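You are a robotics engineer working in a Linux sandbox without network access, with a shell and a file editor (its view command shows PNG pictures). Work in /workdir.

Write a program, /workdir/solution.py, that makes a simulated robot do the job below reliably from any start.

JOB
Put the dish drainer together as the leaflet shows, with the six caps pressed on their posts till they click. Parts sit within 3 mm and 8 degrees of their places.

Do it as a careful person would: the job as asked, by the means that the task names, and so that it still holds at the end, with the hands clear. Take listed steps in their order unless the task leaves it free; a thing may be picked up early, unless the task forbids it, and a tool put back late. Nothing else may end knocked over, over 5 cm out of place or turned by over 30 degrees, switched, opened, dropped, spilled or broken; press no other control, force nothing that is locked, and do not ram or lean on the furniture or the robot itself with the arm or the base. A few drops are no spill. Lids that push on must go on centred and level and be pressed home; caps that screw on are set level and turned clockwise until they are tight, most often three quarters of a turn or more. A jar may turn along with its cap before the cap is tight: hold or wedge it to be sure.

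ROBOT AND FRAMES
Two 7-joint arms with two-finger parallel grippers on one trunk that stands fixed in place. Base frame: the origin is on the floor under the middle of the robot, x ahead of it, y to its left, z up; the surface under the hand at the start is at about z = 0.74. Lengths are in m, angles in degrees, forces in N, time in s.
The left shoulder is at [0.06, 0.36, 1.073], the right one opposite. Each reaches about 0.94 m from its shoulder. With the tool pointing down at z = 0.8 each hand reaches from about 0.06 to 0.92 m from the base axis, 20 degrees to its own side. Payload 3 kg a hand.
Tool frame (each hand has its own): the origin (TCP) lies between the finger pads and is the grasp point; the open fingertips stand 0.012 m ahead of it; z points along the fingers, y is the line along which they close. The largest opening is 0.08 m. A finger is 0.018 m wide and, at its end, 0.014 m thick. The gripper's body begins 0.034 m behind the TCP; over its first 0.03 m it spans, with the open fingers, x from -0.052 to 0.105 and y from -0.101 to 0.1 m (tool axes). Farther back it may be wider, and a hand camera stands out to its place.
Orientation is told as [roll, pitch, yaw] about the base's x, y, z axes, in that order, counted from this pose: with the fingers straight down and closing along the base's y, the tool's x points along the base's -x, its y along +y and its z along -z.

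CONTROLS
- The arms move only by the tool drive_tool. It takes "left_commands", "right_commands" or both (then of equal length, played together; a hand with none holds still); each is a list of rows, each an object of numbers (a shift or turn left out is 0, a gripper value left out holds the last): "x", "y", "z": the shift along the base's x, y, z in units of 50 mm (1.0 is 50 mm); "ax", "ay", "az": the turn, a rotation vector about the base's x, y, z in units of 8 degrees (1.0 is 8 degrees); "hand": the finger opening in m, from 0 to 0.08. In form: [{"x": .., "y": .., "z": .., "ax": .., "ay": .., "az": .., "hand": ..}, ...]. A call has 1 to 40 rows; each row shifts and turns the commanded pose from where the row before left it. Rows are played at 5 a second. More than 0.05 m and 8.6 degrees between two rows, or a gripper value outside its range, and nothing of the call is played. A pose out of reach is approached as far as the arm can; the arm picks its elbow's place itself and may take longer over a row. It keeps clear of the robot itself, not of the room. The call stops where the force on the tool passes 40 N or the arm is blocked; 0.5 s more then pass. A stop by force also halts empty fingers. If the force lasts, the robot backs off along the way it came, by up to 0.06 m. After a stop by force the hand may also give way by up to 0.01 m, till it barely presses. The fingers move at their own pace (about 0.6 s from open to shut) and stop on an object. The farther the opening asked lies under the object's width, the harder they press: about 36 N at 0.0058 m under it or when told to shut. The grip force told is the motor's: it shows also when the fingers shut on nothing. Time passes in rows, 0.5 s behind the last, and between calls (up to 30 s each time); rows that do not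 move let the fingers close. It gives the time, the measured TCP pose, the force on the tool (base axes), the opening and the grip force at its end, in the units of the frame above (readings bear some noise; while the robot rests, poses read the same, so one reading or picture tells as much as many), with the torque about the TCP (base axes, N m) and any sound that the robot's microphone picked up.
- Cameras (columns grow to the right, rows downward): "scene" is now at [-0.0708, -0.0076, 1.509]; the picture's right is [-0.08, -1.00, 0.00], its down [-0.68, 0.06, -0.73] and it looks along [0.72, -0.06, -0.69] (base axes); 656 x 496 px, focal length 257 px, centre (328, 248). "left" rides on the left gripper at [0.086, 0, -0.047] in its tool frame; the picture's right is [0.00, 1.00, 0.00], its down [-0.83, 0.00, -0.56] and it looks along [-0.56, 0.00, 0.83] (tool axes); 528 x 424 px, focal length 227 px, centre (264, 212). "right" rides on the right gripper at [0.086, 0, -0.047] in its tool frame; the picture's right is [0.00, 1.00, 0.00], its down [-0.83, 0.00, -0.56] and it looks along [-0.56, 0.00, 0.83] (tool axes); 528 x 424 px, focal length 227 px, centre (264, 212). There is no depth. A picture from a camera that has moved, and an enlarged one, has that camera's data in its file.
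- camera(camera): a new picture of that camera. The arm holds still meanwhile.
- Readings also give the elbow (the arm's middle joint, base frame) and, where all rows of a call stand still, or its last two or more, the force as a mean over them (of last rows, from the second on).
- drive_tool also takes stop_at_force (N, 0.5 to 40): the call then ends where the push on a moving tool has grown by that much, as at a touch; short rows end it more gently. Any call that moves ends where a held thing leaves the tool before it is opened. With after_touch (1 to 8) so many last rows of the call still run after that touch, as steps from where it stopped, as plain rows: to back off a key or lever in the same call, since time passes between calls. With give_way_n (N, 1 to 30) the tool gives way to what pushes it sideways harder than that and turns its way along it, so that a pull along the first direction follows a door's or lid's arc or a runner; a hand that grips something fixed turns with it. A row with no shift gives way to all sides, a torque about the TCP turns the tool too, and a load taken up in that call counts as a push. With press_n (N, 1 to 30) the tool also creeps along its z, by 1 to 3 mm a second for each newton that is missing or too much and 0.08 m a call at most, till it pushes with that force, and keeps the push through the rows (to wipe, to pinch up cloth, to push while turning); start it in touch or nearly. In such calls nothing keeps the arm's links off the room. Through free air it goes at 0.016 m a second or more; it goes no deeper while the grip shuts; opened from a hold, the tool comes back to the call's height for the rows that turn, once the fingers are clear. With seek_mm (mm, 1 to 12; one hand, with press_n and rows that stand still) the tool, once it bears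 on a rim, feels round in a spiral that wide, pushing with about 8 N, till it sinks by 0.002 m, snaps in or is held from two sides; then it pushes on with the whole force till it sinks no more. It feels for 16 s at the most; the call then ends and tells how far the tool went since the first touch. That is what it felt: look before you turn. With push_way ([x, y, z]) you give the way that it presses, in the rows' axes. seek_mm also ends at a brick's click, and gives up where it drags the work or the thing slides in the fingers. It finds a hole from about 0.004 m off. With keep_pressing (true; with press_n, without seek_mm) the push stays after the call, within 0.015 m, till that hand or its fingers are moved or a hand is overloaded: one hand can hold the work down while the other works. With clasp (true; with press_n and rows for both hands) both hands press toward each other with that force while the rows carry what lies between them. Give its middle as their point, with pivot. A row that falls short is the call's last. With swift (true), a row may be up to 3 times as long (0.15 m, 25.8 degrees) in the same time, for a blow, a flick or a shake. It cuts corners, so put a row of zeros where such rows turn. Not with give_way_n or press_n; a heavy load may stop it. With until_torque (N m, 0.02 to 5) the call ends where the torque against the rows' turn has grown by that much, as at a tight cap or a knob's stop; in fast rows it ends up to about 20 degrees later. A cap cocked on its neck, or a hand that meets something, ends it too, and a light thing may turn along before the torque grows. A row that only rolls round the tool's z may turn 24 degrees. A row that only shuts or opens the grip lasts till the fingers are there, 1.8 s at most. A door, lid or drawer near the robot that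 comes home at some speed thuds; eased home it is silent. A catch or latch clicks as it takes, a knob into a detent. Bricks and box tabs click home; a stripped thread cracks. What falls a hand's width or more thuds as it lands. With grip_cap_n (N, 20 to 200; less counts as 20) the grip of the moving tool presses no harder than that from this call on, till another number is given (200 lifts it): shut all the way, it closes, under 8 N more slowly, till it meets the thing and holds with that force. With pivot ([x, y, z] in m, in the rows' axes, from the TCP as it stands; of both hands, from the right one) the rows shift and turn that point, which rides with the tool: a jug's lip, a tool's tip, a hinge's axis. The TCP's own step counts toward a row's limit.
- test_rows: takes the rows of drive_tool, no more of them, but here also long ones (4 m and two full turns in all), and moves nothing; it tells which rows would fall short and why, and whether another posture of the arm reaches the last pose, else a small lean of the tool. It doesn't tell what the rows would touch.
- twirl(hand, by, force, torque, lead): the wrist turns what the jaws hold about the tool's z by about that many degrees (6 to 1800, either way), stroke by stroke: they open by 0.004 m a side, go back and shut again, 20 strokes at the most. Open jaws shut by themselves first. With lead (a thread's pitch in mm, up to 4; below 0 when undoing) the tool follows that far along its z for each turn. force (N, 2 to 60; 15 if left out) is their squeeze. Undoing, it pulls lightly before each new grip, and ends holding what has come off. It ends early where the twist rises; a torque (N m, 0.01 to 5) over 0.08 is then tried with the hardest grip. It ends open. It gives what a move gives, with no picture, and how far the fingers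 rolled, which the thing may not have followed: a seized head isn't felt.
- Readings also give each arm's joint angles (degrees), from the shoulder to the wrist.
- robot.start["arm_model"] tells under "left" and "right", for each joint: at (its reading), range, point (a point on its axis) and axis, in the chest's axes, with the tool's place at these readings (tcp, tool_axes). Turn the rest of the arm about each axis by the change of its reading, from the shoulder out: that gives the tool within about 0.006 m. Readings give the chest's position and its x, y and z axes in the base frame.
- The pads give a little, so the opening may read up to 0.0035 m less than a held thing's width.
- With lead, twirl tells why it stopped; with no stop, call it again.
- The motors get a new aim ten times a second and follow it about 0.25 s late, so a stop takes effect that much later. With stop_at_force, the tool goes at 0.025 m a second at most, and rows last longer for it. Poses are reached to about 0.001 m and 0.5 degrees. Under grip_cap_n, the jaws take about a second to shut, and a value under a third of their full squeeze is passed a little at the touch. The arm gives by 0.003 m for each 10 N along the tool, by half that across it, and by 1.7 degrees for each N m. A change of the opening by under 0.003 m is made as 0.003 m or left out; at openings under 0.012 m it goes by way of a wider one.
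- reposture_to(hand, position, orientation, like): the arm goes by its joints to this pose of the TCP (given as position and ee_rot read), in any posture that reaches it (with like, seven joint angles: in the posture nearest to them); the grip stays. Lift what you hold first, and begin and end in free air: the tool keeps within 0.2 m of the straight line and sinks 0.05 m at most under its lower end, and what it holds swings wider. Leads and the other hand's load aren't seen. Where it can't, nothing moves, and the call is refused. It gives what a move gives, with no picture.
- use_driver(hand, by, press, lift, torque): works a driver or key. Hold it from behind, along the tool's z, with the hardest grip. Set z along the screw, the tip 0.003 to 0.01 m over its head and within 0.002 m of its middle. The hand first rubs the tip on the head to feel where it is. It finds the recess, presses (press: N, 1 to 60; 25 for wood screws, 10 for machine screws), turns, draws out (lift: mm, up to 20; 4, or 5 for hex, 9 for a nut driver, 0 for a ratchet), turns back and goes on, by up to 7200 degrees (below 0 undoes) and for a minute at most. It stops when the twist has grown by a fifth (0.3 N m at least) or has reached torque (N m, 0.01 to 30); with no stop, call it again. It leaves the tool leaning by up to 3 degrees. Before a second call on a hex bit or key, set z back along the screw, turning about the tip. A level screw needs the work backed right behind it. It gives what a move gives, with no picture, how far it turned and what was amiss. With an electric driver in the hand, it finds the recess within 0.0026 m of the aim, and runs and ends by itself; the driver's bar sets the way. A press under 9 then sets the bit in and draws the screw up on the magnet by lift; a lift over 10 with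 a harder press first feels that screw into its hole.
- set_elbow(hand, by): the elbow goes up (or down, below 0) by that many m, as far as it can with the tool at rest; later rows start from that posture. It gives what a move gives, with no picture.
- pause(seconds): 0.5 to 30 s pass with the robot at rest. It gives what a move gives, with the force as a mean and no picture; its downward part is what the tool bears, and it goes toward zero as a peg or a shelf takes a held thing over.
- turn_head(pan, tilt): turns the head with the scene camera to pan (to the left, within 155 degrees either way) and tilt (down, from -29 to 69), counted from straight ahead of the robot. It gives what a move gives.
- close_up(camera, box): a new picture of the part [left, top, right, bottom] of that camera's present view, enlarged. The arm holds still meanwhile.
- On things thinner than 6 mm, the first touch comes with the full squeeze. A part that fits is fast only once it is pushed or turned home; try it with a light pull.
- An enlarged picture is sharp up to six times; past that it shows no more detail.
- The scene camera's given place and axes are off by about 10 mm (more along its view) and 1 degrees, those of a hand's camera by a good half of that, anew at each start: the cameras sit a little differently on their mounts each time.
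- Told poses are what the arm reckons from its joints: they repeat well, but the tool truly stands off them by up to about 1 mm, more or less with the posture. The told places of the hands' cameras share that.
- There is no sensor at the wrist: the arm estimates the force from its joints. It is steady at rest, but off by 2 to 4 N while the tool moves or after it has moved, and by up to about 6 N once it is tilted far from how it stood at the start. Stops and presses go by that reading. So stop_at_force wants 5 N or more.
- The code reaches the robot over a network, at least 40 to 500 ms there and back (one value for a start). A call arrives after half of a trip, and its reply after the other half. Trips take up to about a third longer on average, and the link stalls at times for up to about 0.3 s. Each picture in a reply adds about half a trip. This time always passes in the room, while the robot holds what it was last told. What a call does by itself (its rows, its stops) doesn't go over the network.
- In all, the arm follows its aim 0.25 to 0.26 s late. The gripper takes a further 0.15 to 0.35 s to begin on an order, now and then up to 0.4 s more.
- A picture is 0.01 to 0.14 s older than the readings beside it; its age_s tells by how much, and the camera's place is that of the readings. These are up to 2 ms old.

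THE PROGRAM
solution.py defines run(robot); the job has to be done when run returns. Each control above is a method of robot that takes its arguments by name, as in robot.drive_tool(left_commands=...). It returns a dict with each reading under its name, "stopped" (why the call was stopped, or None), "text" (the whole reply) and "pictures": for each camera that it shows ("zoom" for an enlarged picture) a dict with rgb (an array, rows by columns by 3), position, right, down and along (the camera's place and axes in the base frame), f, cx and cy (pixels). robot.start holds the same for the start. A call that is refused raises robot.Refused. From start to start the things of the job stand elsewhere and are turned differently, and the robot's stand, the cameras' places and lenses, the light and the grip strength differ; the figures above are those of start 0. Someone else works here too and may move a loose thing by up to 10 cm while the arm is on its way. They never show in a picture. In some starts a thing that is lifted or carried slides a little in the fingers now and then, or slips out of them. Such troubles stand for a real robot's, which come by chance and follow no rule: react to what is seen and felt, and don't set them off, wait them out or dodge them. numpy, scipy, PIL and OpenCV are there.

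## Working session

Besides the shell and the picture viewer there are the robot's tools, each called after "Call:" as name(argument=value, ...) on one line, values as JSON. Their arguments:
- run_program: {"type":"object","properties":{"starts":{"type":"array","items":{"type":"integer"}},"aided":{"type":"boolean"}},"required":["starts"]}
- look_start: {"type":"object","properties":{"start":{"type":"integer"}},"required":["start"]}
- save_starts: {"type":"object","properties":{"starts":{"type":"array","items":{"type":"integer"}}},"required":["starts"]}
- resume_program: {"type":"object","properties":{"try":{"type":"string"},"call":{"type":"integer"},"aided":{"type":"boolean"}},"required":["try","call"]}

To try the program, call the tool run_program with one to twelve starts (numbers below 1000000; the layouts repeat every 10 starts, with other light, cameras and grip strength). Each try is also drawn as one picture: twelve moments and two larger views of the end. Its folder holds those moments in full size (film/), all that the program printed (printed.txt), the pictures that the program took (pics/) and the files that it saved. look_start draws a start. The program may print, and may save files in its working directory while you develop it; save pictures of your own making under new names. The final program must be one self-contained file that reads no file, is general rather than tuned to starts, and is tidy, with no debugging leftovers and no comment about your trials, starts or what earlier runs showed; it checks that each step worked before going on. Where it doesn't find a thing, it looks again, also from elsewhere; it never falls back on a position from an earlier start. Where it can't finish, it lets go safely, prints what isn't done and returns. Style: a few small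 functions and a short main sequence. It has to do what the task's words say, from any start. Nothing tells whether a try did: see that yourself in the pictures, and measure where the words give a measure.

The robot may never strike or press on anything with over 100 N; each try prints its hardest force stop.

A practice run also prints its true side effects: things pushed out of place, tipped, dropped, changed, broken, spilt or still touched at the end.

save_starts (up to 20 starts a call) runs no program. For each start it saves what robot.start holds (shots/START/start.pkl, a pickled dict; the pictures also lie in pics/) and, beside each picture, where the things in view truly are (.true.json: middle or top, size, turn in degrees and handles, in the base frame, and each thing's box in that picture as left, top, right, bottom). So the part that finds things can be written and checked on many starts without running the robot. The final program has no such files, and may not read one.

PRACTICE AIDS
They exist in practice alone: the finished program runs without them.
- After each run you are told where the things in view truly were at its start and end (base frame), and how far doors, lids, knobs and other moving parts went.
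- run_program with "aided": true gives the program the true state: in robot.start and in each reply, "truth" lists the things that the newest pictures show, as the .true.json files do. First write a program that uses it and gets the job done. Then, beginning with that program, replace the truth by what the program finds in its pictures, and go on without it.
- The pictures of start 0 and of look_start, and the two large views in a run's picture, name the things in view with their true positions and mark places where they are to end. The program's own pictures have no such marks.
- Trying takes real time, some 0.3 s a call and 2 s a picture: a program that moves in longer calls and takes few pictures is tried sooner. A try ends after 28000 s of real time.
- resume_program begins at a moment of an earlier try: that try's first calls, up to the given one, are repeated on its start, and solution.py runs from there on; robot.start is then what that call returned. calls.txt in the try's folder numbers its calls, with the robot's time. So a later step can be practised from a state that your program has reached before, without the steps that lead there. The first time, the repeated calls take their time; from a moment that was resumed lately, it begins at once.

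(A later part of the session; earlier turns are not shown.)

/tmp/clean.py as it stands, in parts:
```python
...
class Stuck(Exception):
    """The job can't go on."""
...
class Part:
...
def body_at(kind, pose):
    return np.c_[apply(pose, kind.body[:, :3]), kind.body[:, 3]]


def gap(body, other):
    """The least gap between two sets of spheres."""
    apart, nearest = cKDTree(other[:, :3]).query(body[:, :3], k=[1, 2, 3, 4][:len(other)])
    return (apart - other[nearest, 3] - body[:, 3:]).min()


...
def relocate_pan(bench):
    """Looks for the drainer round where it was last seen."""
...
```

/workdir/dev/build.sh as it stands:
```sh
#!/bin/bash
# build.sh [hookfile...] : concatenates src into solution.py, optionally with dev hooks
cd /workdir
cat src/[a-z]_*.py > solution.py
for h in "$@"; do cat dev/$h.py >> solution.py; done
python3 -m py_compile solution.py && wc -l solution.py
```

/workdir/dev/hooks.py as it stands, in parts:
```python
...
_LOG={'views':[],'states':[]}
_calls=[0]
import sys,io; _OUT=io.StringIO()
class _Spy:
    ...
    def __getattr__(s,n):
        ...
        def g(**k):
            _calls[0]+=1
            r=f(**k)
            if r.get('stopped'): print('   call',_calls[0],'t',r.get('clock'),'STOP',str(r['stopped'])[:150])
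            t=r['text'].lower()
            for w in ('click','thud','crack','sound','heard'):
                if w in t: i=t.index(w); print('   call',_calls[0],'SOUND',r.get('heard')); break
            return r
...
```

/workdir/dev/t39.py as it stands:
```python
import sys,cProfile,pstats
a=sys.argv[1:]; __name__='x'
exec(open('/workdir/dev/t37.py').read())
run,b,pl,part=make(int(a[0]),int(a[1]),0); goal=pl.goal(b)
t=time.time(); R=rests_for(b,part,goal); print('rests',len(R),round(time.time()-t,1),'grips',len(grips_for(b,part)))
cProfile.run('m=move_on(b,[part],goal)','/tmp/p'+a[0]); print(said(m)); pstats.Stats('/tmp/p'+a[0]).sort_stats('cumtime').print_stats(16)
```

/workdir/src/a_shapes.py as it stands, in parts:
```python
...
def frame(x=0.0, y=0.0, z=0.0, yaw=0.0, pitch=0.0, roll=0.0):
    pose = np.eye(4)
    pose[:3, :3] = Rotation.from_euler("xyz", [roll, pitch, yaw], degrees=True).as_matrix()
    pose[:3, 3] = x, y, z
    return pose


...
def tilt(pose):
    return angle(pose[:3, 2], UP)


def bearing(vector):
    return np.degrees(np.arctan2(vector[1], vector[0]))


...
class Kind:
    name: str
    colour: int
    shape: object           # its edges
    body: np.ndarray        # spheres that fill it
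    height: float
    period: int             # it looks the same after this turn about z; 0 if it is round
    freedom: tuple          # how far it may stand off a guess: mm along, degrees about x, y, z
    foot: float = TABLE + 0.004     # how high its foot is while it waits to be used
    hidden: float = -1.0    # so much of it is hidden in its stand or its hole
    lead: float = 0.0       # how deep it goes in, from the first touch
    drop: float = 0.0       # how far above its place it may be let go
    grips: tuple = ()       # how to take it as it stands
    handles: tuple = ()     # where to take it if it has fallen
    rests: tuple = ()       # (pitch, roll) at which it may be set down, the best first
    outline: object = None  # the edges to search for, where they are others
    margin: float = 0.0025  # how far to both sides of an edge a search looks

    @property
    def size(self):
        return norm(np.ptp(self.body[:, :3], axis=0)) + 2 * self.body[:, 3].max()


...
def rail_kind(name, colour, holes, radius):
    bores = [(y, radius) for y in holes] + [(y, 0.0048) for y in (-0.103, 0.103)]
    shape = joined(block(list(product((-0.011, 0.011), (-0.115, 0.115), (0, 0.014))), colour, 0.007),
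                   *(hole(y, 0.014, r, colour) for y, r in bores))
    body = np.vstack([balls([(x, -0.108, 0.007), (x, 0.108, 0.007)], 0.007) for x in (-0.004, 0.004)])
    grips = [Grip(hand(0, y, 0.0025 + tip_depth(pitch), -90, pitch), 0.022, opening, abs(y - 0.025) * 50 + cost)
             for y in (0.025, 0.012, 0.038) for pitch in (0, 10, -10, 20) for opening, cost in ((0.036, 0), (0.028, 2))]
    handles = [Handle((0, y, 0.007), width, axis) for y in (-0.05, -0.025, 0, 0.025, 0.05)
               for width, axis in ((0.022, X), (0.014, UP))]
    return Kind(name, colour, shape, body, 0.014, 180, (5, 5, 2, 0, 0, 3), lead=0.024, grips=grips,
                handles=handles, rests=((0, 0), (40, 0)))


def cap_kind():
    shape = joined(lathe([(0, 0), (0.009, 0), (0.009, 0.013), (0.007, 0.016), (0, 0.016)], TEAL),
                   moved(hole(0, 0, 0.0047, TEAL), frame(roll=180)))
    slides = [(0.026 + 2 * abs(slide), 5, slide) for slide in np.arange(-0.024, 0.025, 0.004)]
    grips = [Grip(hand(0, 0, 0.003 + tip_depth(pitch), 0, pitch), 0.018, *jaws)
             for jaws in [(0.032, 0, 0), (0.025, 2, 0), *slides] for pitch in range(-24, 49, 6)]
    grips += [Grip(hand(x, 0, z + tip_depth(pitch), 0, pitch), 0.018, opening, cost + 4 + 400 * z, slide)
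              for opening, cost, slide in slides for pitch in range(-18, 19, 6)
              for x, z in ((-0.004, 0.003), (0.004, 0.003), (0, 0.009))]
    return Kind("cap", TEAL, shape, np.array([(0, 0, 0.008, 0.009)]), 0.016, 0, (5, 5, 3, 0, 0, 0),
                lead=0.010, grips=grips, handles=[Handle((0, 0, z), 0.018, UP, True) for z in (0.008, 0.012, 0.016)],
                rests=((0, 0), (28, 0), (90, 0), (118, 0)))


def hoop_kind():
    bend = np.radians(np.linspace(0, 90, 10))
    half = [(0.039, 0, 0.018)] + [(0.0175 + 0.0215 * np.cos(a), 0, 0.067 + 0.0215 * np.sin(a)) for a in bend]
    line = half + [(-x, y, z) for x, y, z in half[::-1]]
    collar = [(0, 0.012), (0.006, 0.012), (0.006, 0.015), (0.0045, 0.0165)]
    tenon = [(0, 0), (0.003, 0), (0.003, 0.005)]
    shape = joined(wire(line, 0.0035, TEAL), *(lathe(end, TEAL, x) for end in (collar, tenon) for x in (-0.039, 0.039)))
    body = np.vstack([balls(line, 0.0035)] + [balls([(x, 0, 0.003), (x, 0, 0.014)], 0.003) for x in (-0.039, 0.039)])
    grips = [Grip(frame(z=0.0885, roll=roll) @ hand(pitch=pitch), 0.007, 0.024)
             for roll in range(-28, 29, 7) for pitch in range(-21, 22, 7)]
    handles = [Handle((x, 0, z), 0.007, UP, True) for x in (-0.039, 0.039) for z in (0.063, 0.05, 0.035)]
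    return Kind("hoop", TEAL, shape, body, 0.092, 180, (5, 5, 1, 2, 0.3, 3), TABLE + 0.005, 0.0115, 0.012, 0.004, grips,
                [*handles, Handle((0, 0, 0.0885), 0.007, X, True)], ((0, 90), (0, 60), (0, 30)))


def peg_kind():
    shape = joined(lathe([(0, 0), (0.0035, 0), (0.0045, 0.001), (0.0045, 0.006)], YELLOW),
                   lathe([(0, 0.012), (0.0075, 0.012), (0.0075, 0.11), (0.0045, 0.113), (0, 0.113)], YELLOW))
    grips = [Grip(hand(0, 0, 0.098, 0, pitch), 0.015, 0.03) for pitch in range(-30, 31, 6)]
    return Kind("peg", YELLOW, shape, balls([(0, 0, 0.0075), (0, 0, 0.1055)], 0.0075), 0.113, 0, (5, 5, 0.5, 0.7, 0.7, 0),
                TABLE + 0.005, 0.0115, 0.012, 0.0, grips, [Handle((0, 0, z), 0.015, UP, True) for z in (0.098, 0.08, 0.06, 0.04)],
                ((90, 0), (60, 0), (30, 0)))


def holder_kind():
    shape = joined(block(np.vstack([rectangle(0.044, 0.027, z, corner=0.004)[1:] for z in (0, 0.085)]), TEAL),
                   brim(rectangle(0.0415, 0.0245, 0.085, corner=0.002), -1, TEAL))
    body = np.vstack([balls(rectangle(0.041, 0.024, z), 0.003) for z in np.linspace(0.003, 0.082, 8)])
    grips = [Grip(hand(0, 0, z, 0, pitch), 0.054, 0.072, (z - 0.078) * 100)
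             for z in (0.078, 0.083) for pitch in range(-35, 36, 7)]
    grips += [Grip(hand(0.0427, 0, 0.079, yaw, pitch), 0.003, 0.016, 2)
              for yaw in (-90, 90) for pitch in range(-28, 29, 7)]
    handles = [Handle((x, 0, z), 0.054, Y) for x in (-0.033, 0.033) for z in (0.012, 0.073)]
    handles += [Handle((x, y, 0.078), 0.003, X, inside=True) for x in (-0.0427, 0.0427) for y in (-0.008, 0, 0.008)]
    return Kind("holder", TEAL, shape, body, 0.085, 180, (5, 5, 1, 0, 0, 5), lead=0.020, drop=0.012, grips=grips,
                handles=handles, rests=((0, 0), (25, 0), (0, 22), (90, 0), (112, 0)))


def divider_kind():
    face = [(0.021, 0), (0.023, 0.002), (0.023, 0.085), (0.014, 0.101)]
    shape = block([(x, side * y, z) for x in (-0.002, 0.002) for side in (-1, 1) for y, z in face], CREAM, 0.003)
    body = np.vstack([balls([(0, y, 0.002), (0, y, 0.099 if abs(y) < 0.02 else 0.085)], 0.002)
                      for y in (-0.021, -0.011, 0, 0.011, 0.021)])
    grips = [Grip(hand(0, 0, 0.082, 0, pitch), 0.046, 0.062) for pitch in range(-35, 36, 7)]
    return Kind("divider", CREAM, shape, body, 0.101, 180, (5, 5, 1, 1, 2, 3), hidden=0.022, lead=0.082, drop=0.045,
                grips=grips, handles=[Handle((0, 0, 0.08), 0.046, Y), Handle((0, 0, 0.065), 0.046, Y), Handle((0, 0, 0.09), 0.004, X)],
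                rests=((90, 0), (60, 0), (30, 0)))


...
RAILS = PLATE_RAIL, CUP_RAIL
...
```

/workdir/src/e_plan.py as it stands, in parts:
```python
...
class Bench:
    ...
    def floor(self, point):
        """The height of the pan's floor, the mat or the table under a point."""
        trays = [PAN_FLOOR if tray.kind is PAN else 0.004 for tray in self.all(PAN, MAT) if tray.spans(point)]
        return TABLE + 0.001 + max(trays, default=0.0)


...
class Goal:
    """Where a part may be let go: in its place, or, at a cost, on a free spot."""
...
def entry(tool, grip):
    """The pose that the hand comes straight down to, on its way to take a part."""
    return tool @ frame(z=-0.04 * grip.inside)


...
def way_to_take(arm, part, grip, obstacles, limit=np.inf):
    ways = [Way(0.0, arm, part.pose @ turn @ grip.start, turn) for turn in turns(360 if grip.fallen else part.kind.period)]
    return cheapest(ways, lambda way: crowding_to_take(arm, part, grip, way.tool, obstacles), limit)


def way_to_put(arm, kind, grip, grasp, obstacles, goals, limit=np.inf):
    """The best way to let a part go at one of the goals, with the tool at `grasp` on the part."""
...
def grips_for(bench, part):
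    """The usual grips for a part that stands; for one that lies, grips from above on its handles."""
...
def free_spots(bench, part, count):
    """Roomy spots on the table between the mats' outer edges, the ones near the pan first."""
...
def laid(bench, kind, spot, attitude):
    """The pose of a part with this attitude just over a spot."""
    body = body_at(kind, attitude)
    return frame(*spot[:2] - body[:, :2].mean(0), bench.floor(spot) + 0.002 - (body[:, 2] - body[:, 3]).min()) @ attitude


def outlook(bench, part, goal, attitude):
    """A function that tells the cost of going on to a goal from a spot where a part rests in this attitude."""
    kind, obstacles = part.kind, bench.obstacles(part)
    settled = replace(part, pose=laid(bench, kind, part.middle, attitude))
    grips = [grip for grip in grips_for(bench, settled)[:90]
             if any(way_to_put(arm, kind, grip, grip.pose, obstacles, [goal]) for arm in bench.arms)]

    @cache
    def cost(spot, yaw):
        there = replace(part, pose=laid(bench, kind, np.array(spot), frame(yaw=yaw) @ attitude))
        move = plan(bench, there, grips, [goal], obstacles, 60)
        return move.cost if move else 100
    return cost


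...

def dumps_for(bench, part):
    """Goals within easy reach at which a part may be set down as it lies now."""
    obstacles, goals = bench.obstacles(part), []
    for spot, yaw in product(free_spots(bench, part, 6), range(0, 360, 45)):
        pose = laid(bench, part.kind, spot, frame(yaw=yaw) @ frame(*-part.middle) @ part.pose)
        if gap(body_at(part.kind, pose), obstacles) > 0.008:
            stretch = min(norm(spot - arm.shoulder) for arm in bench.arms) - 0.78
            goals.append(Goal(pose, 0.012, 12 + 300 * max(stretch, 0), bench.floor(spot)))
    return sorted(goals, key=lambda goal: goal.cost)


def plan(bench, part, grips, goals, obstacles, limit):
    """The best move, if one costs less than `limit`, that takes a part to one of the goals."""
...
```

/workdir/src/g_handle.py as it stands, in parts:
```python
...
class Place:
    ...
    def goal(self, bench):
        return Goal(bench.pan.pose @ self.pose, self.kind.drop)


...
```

```bash
cd /workdir; python3 - <<'E'
s=open('src/e_plan.py').read()
i=s.index('def outlook'); j=s.index('def dumps_for')
s=s[:i]+'''def outlook(bench, part, goal):
    """A function that tells the cost of going on to a goal from a spot where a part has settled."""
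    kind, obstacles, (pitch, roll) = part.kind, bench.obstacles(part), part.kind.rests[0]
    settled = replace(part, pose=laid(bench, kind, part.middle, frame(pitch=pitch, roll=roll)))
    grips = [grip for grip in grips_for(bench, settled)[:60]
             if any(way_to_put(arm, kind, grip, grip.pose, obstacles, [goal]) for arm in bench.arms)]

    @cache
    def cost(spot, yaw):
        there = replace(part, pose=laid(bench, kind, np.array(spot), frame(0, 0, 0, yaw, pitch, roll)), stray=False)
        move = plan(bench, there, grips[::len(grips) // 16 + 1], [goal], obstacles, 60)
        return move and move.cost
    return lambda spot, yaw: cost(tuple(spot), yaw % (360 if pitch or roll else kind.period or 1))


def rests_for(bench, part, goal):
    """Goals at which a part may be set down for a new grip, best where that grip takes it to `goal`.

    Where it would not, the part is best laid with its top toward the nearer arm.
    """
    kind, obstacles, onward, goals = part.kind, bench.obstacles(part), outlook(bench, part, goal), []
    for (rank, (pitch, roll)), (far, spot) in product(enumerate(kind.rests), enumerate(free_spots(bench, part, 12))):
        arm, attitude = bench.arms[int(spot[1] < 0)], frame(pitch=pitch, roll=roll)
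        toward = bearing(arm.shoulder - spot) - bearing(attitude[:3, 2]) + 45 * arm.side
        for yaw in range(0, 360 if pitch or roll else kind.period or 1, 30):
            pose = laid(bench, kind, spot, frame(yaw=yaw) @ attitude)
            if gap(body_at(kind, pose), obstacles) > 0.008:
                ahead = (kind.hidden > 0 or tilt(pose) < 45) and onward(spot, yaw)
                if ahead or (far < 8 and yaw % 60 == 0):
                    cost = 8 + ahead / 2 if ahead else 58 + abs((yaw - toward + 180) % 360 - 180) / 15
                    drop = 0.06 if kind in RAILS and rank else 0.009
                    goals.append(Goal(pose, drop, cost + 15 * rank + far / 2 + 60 * (kind.hidden > 0), bench.floor(spot)))
    return sorted(goals, key=lambda goal: goal.cost)


'''+s[j:]
open('src/e_plan.py','w').write(s)
E
(timeout 420 python3 dev/t37.py 18,19,2 8 0 v > /tmp/a.txt 2>&1 &) ; timeout 420 python3 dev/t37.py 5,11 6 1 v 2>&1 | cut -c1-200; sleep 5; cut -c1-200 /tmp/a.txt
```

```text
   5 0 62 [ 769 -219  754   12   90    0] ['slide', 'r41->[ 671 -278]', 'r2']
   5 1 80 [ 741 -352  762  180    0  157] ['r124->[ 846 -139]', 'rough r22->[ 677 -325]', 'rough r17->[ 752 -325]', 'rough r17->[ 677 -325]', 'NO']
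   5 2 84 [ 672 -362  754  -82   90    0] ['r35->[ 669 -328]', 'r2']
   5 3 79 [ 661 -239  754  145   90    0] ['slide', 'r36->[ 688 -295]', 'r2']
   5 4 82 [ 750 -251  762  180    0 -125] ['r123->[ 675 -275]', 'r103->[ 751 -274]', 'r103->[ 676 -274]', 'r103->[ 751 -274]', 'NO']
   5 5 82 [ 800 -227  754  169   90    0] ['slide', 'r39->[ 674 -277]', 'r2']
5 cap 4 of 6 steps 21 time 252
   11 0 82 [ 538 -333  744   90    0  146] ['r125->[ 748 -310]', 'r125->[ 838 -310]', 'r123->[ 748 -310]', 'r125->[ 838 -310]', 'NO']
   11 1 83 [ 699 -136  744   90    0  100] ['NO']
   11 2 82 [ 584 -214  744   90    0   -4] ['r123->[ 748 -310]', 'r125->[ 838 -310]', 'r123->[ 748 -310]', 'r125->[ 838 -310]', 'NO']
   11 3 79 [ 710 -300  748   90    0 -108] ['r125->[ 777 -323]', 'r124->[ 717 -323]', 'r125->[ 807 -323]', 'r123->[ 747 -323]', 'NO']
   11 4 82 [ 692 -187  744   90    0  -79] ['NO']
   11 5 79 [ 644 -157  744   90    0   62] ['NO']
11 hoop 0 of 6 steps 18 time 139
   18 0 62 [ 782  249  789 -171   90    0] ['l19->[687 281]', 'l4']
   18 1 62 [828 168 768  90   0 -74] ['slide', 'l26->[687 281]', 'l4']
   18 2 79 [ 844  397  830 -180    0   73] ['l114->[707 340]', 'l19->[685 362]', 'l3']
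   18 3 83 [899 396 772  90   0 -96] ['l23->[687 308]', 'l3']
   18 4 80 [827 336 789  77  90   0] ['l35->[667 236]', 'l6']
   18 5 78 [790 288 768  90   0 106] ['NO']
   18 6 76 [ 816  379  830 -180    0 -132] ['l114->[706 320]', 'l19->[685 342]', 'l3']
   18 7 83 [ 860  381  772   90    0 -155] ['slide', 'l23->[687 308]', 'l3']
18 holder 7 of 8 steps 19 time 223
   19 0 80 [791 212 743 132  90   0] ['slide', 'l87->[644 259]', 'l19']
   19 1 80 [909 217 747 154  90   0] ['slide', 'l98->[644 259]', 'l19']
   19 2 76 [847 218 743 103  90   0] ['slide', 'l90->[686 235]', 'l17']
   19 3 80 [ 768  150  747 -102   90    0] ['l86->[734 283]', 'l18']
   19 4 76 [787 203 747 172  90   0] ['slide', 'l18']
   19 5 78 [792 212 743 -47  90   0] ['l82->[630 422]', 'l17']
   19 6 62 [728 135 743 -25  90   0] ['slide', 'l87->[686 235]', 'l17']
   19 7 76 [757 265 747  94  90   0] ['l85->[644 259]', 'l19']
19 divider 8 of 8 steps 20 time 157
   2 0 80 [690 259 756  47  90   0] ['r50->[830  28]', 'l30']
   2 1 79 [726 339 745   0   0 -12] ['slide', 'l5']
```

```bash
cd /workdir; pkill -f t37.py; python3 - <<'E'
def sub(f,a,b,n=1):
    s=open(f).read(); assert s.count(a)==n,(f,a,s.count(a)); open(f,'w').write(s.replace(a,b))
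s=open('src/e_plan.py').read()
i=s.index('def outlook'); j=s.index('def dumps_for')
s=s[:i]+'''def outlook(bench, part, attitude, goals):
    """A function that tells the cost of going on to one of the goals from a spot where a part lies in this attitude."""
    kind, obstacles = part.kind, bench.obstacles(part)
    settled = Part(kind, laid(bench, kind, part.middle, attitude))
    puts = [(grip, way_to_put(arm, kind, grip, grip.pose, obstacles, goals))
            for grip, arm in product(grips_for(bench, settled)[:90], bench.arms)]
    puts = sorted(((grip.cost + put.cost, grip, put.arm) for grip, put in puts if put), key=lambda entry: entry[0])[:40]

    @cache
    def cost(spot, yaw):
        there, best = Part(kind, laid(bench, kind, np.array(spot), frame(yaw=yaw) @ attitude)), np.inf
        for rest, grip, arm in puts:
            take = way_to_take(arm, there, grip, obstacles, best - rest - 2)
            best = rest + take.cost if take else best
        return best
    return lambda spot, yaw: cost(tuple(spot), yaw % (360 if tilt(attitude) else kind.period or 1))


def rests_for(bench, part, goal):
    """Goals at which a part may be set down for a new grip that takes it on toward `goal`."""
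    kind, obstacles, spots, rests = part.kind, bench.obstacles(part), free_spots(bench, part, 12), []
    for stage in kind.rests:
        attitudes = [frame(pitch=pitch, roll=roll) for pitch, roll in stage]
        onward = outlook(bench, part, attitudes[0], rests or [goal])
        for (rank, attitude), (far, spot) in product(enumerate(attitudes), enumerate(spots)):
            for yaw in range(0, 360 if tilt(attitude) else kind.period or 1, 30):
                pose = laid(bench, kind, spot, frame(yaw=yaw) @ attitude)
                if gap(body_at(kind, pose), obstacles) > 0.008 and onward(spot, yaw) < np.inf:
                    cost = 10 + onward(spot, yaw) + 15 * rank + far / 2 + 60 * (kind.hidden > 0)
                    rests.append(Goal(pose, 0.06 if kind in RAILS and rank else 0.009, cost, bench.floor(spot)))
        rests.sort(key=lambda rest: rest.cost)
    return rests


'''+s[j:]
open('src/e_plan.py','w').write(s)
A='src/a_shapes.py'
sub(A,'''    rests: tuple = ()       # (pitch, roll) at which it may be set down, the best first
''','''    rests: tuple = ()       # lists of (pitch, roll) at which it may be let go; it settles in a list's first
''')
sub(A,'rests=((0, 0), (40, 0)))','rests=[[(0, 0), (40, 0)]])')
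sub(A,'rests=((0, 0), (28, 0), (90, 0), (118, 0)))','rests=[[(0, 0), (28, 0)], [(90, 0), (118, 0)]])')
sub(A,'((0, 90), (0, 60), (0, 30)))','[[(0, 90), (0, 60), (0, 30)]])')
sub(A,'''                ((90, 0), (60, 0), (30, 0)))''','''                [[(90, 0), (60, 0), (30, 0)]])''')
sub(A,'rests=((0, 0), (25, 0), (0, 22), (90, 0), (112, 0)))','rests=[[(0, 0), (25, 0), (0, 22)], [(90, 0), (112, 0)]])')
sub(A,'rests=((90, 0), (60, 0), (30, 0)))','rests=[[(90, 0), (60, 0), (30, 0)]])')
E
(timeout 420 python3 dev/t37.py 18,2,19 8 0 v > /tmp/a.txt 2>&1 &) ; timeout 420 python3 dev/t37.py 5,14,17 6 1 v 2>&1 | cut -c1-200; sleep 5; cut -c1-200 /tmp/a.txt
```

```text
   5 0 62 [ 769 -219  754   12   90    0] ['slide', 'r65->[ 675 -288]', 'r42->[ 746 -278]', 'r2']
   5 1 80 [ 741 -352  762  180    0  157] ['r82->[628 176]', 'l37->[682 224]', 'l2']
   5 2 84 [ 672 -362  754  -82   90    0] ['r38->[ 669 -328]', 'r2']
   18 0 62 [ 782  249  789 -171   90    0] ['l23->[687 281]', 'l4']
   18 1 62 [828 168 768  90   0 -74] ['slide', 'l30->[687 281]', 'l4']
   18 2 79 [ 844  397  830 -180    0   73] ['l41->[685 345]', 'l22->[685 362]', 'l3']
   18 3 83 [899 396 772  90   0 -96] ['l26->[687 308]', 'l3']
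   18 4 80 [827 336 789  77  90   0] ['l34->[705 264]', 'r22->[ 715 -329]', 'r3']
   18 5 78 [790 288 768  90   0 106] ['NO']
   18 6 76 [ 816  379  830 -180    0 -132] ['l42->[664 319]', 'l22->[685 342]', 'l3']
   18 7 83 [ 860  381  772   90    0 -155] ['slide', 'l26->[687 308]', 'l3']
18 holder 7 of 8 steps 20 time 204
   2 0 80 [690 259 756  47  90   0] ['r58->[830  28]', 'l30']
   2 1 79 [726 339 745   0   0 -12] ['slide', 'l5']
   2 2 82 [753 356 756  18  90   0] ['slide', 'l68->[833 -85]', 'r31']
   2 3 62 [703 339 745   0   0 -30] ['l1']
   2 4 80 [728 294 756 -13  90   0] ['slide', 'l58->[830 -42]', 'r29']
   2 5 85 [734 421 745   0   0 -30] ['slide', 'l1']
   2 6 78 [659 440 756  38  90   0] ['l50->[820 -50]', 'r6']
   2 7 84 [766 276 745   0   0 -22] ['slide', 'l1']
2 cup rail 8 of 8 steps 17 time 50
   19 0 80 [791 212 743 132  90   0] ['slide', 'l97->[662 399]', 'l17']
   19 1 80 [909 217 747 154  90   0] ['slide', 'l97->[662 399]', 'l17']
   19 2 76 [847 218 743 103  90   0] ['slide', 'l96->[662 399]', 'l17']
   19 3 80 [ 768  150  747 -102   90    0] ['l97->[686 235]', 'l17']
   19 4 76 [787 203 747 172  90   0] ['slide', 'l18']
   19 5 78 [792 212 743 -47  90   0] ['l93->[630 374]', 'l17']
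   19 6 62 [728 135 743 -25  90   0] ['slide', 'l98->[686 235]', 'l17']
   19 7 76 [757 265 747  94  90   0] ['l95->[662 399]', 'l17']
19 divider 8 of 8 steps 20 time 138
```

```bash
cd /workdir; pkill -f t37.py; sed -i 's/    for stage in kind.rests:/    for stage in kind.rests[:1 if tilt(part.pose) < 45 else None]:/' src/e_plan.py; timeout 300 python3 dev/t39.py 5 1 2>&1 | grep -v "^$" | cut -c1-130 | sed 's/  */ /g'
```

```text
rests 248 32.9 grips 120
None
Sun Dec 27 00:44:03 2026 /tmp/p5
 12352329 function calls in 49.447 seconds
 Ordered by: cumulative time
 List reduced from 187 to 16 due to restriction <16>
 ncalls tottime percall cumtime percall filename:lineno(function)
 1 0.000 0.000 49.450 49.450 {built-in method builtins.exec}
 1 0.000 0.000 49.450 49.450 <string>:1(<module>)
 1 0.000 0.000 49.450 49.450 <string>:1303(move_on)
 1 0.013 0.013 44.843 44.843 <string>:1252(rests_for)
 284 1.681 0.006 43.943 0.155 <string>:1149(way_to_put)
 2 0.012 0.006 40.966 20.483 <string>:1234(outlook)
 14069 0.195 0.000 39.985 0.003 <string>:1118(cheapest)
 14863 0.135 0.000 27.915 0.002 <string>:1160(<lambda>)
 16124 0.483 0.000 27.536 0.002 <string>:1107(crowding)
 32499 10.147 0.000 26.784 0.001 <string>:771(room)
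 51241 0.358 0.000 9.470 0.000 <string>:1089(effort)
 682191 8.428 0.000 8.428 0.000 {method 'reduce' of 'numpy.ufunc' objects}
 67551 0.227 0.000 6.394 0.000 <string>:767(reaches)
 217431 1.827 0.000 6.354 0.000 <string>:749(wrist)
 109672 1.051 0.000 4.661 0.000 <string>:654(fingertips)
```

```bash
cd /workdir; sed -i 's|attitudes\[0\], rests or \[goal\])|attitudes[0], rests[::len(rests) // 30 + 1] or [goal])|' src/e_plan.py; (timeout 280 python3 dev/t37.py 14,17,1 6 1 v > /tmp/a.txt 2>&1 &) ; timeout 280 python3 dev/t37.py 5 6 1 v 2>&1 | cut -c1-200; sleep 1; cut -c1-200 /tmp/a.txt
```

```text
   5 0 62 [ 769 -219  754   12   90    0] ['slide', 'r67->[615 162]', 'l37->[703 287]', 'l2']
   5 1 80 [ 741 -352  762  180    0  157] ['r82->[628 176]', 'l37->[682 224]', 'l2']
   5 2 84 [ 672 -362  754  -82   90    0] ['r38->[ 669 -328]', 'r2']
   5 3 79 [ 661 -239  754  145   90    0] ['slide', 'r39->[ 688 -295]', 'r2']
   14 0 76 [ 688 -288  748   90    0  113] ['r89->[ 742 -334]', 'r14']
   14 1 62 [ 739 -210  744   90    0  122] ['r95->[ 678 -236]', 'r14']
   14 2 83 [ 844 -253  748   90    0  -92] ['r15']
   14 3 76 [ 652 -281  744   90    0 -109] ['r34']
   14 4 85 [655 440 748  90   0 -38] ['l95->[ 743 -223]', 'r14']
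   14 5 79 [ 689 -311  748   90    0  114] ['r89->[ 757 -343]', 'r14']
14 hoop 6 of 6 steps 10 time 19
   17 0 80 [ 786  288  752 -159   90    0] ['l29']
   17 1 80 [786 293 752  50  90   0] ['NO']
   17 2 83 [688 236 752   2  90   0] ['slide', 'l15']
   17 3 79 [ 761  204  752 -154   90    0] ['l84->[686 246]', 'l11']
   17 4 80 [ 824  153  752 -169   90    0] ['l36']
   17 5 78 [688 406 752  53  90   0] ['l11']
17 peg 5 of 6 steps 8 time 44
   1 0 62 [682 304 756 -21  90   0] ['l42->[670 333]', 'l1']
   1 1 83 [617 356 745   0   0 -12] ['l4']
   1 2 84 [578 318 752   7  90   0] ['l55->[683 283]', 'l1']
   1 3 78 [631 431 745   0   0  15] ['l1']
   1 4 84 [674 270 756  15  90   0] ['l41->[683 283]', 'l1']
   1 5 78 [649 448 745   0   0 -12] ['l1']
1 plate rail 6 of 6 steps 9 time 6
```

```bash
cd /workdir; python3 - <<'E'
s=open('dev/hooks.py').read()
s=s.replace('''            _calls[0]+=1
''','''            _calls[0]+=1
            if _time.time()-_T0>_CAP and not _OVER: _OVER.append(1); raise Stuck('DEV time cap')
''').replace('_calls=[0]\n','_calls=[0]; _T0=_time.time(); _CAP=4200; _OVER=[]\n')
open('dev/hooks.py','w').write(s)
E
python3 dev/clean.py /tmp/clean.py; dev/build.sh hooks; rm -rf src_028pre; cp -r src src_029
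```

```text
unused top: set()
unused members: set()
unused attrs: set()
unused in table_edge {'eye'}
lines 1974 longest 140
2066 solution.py
```

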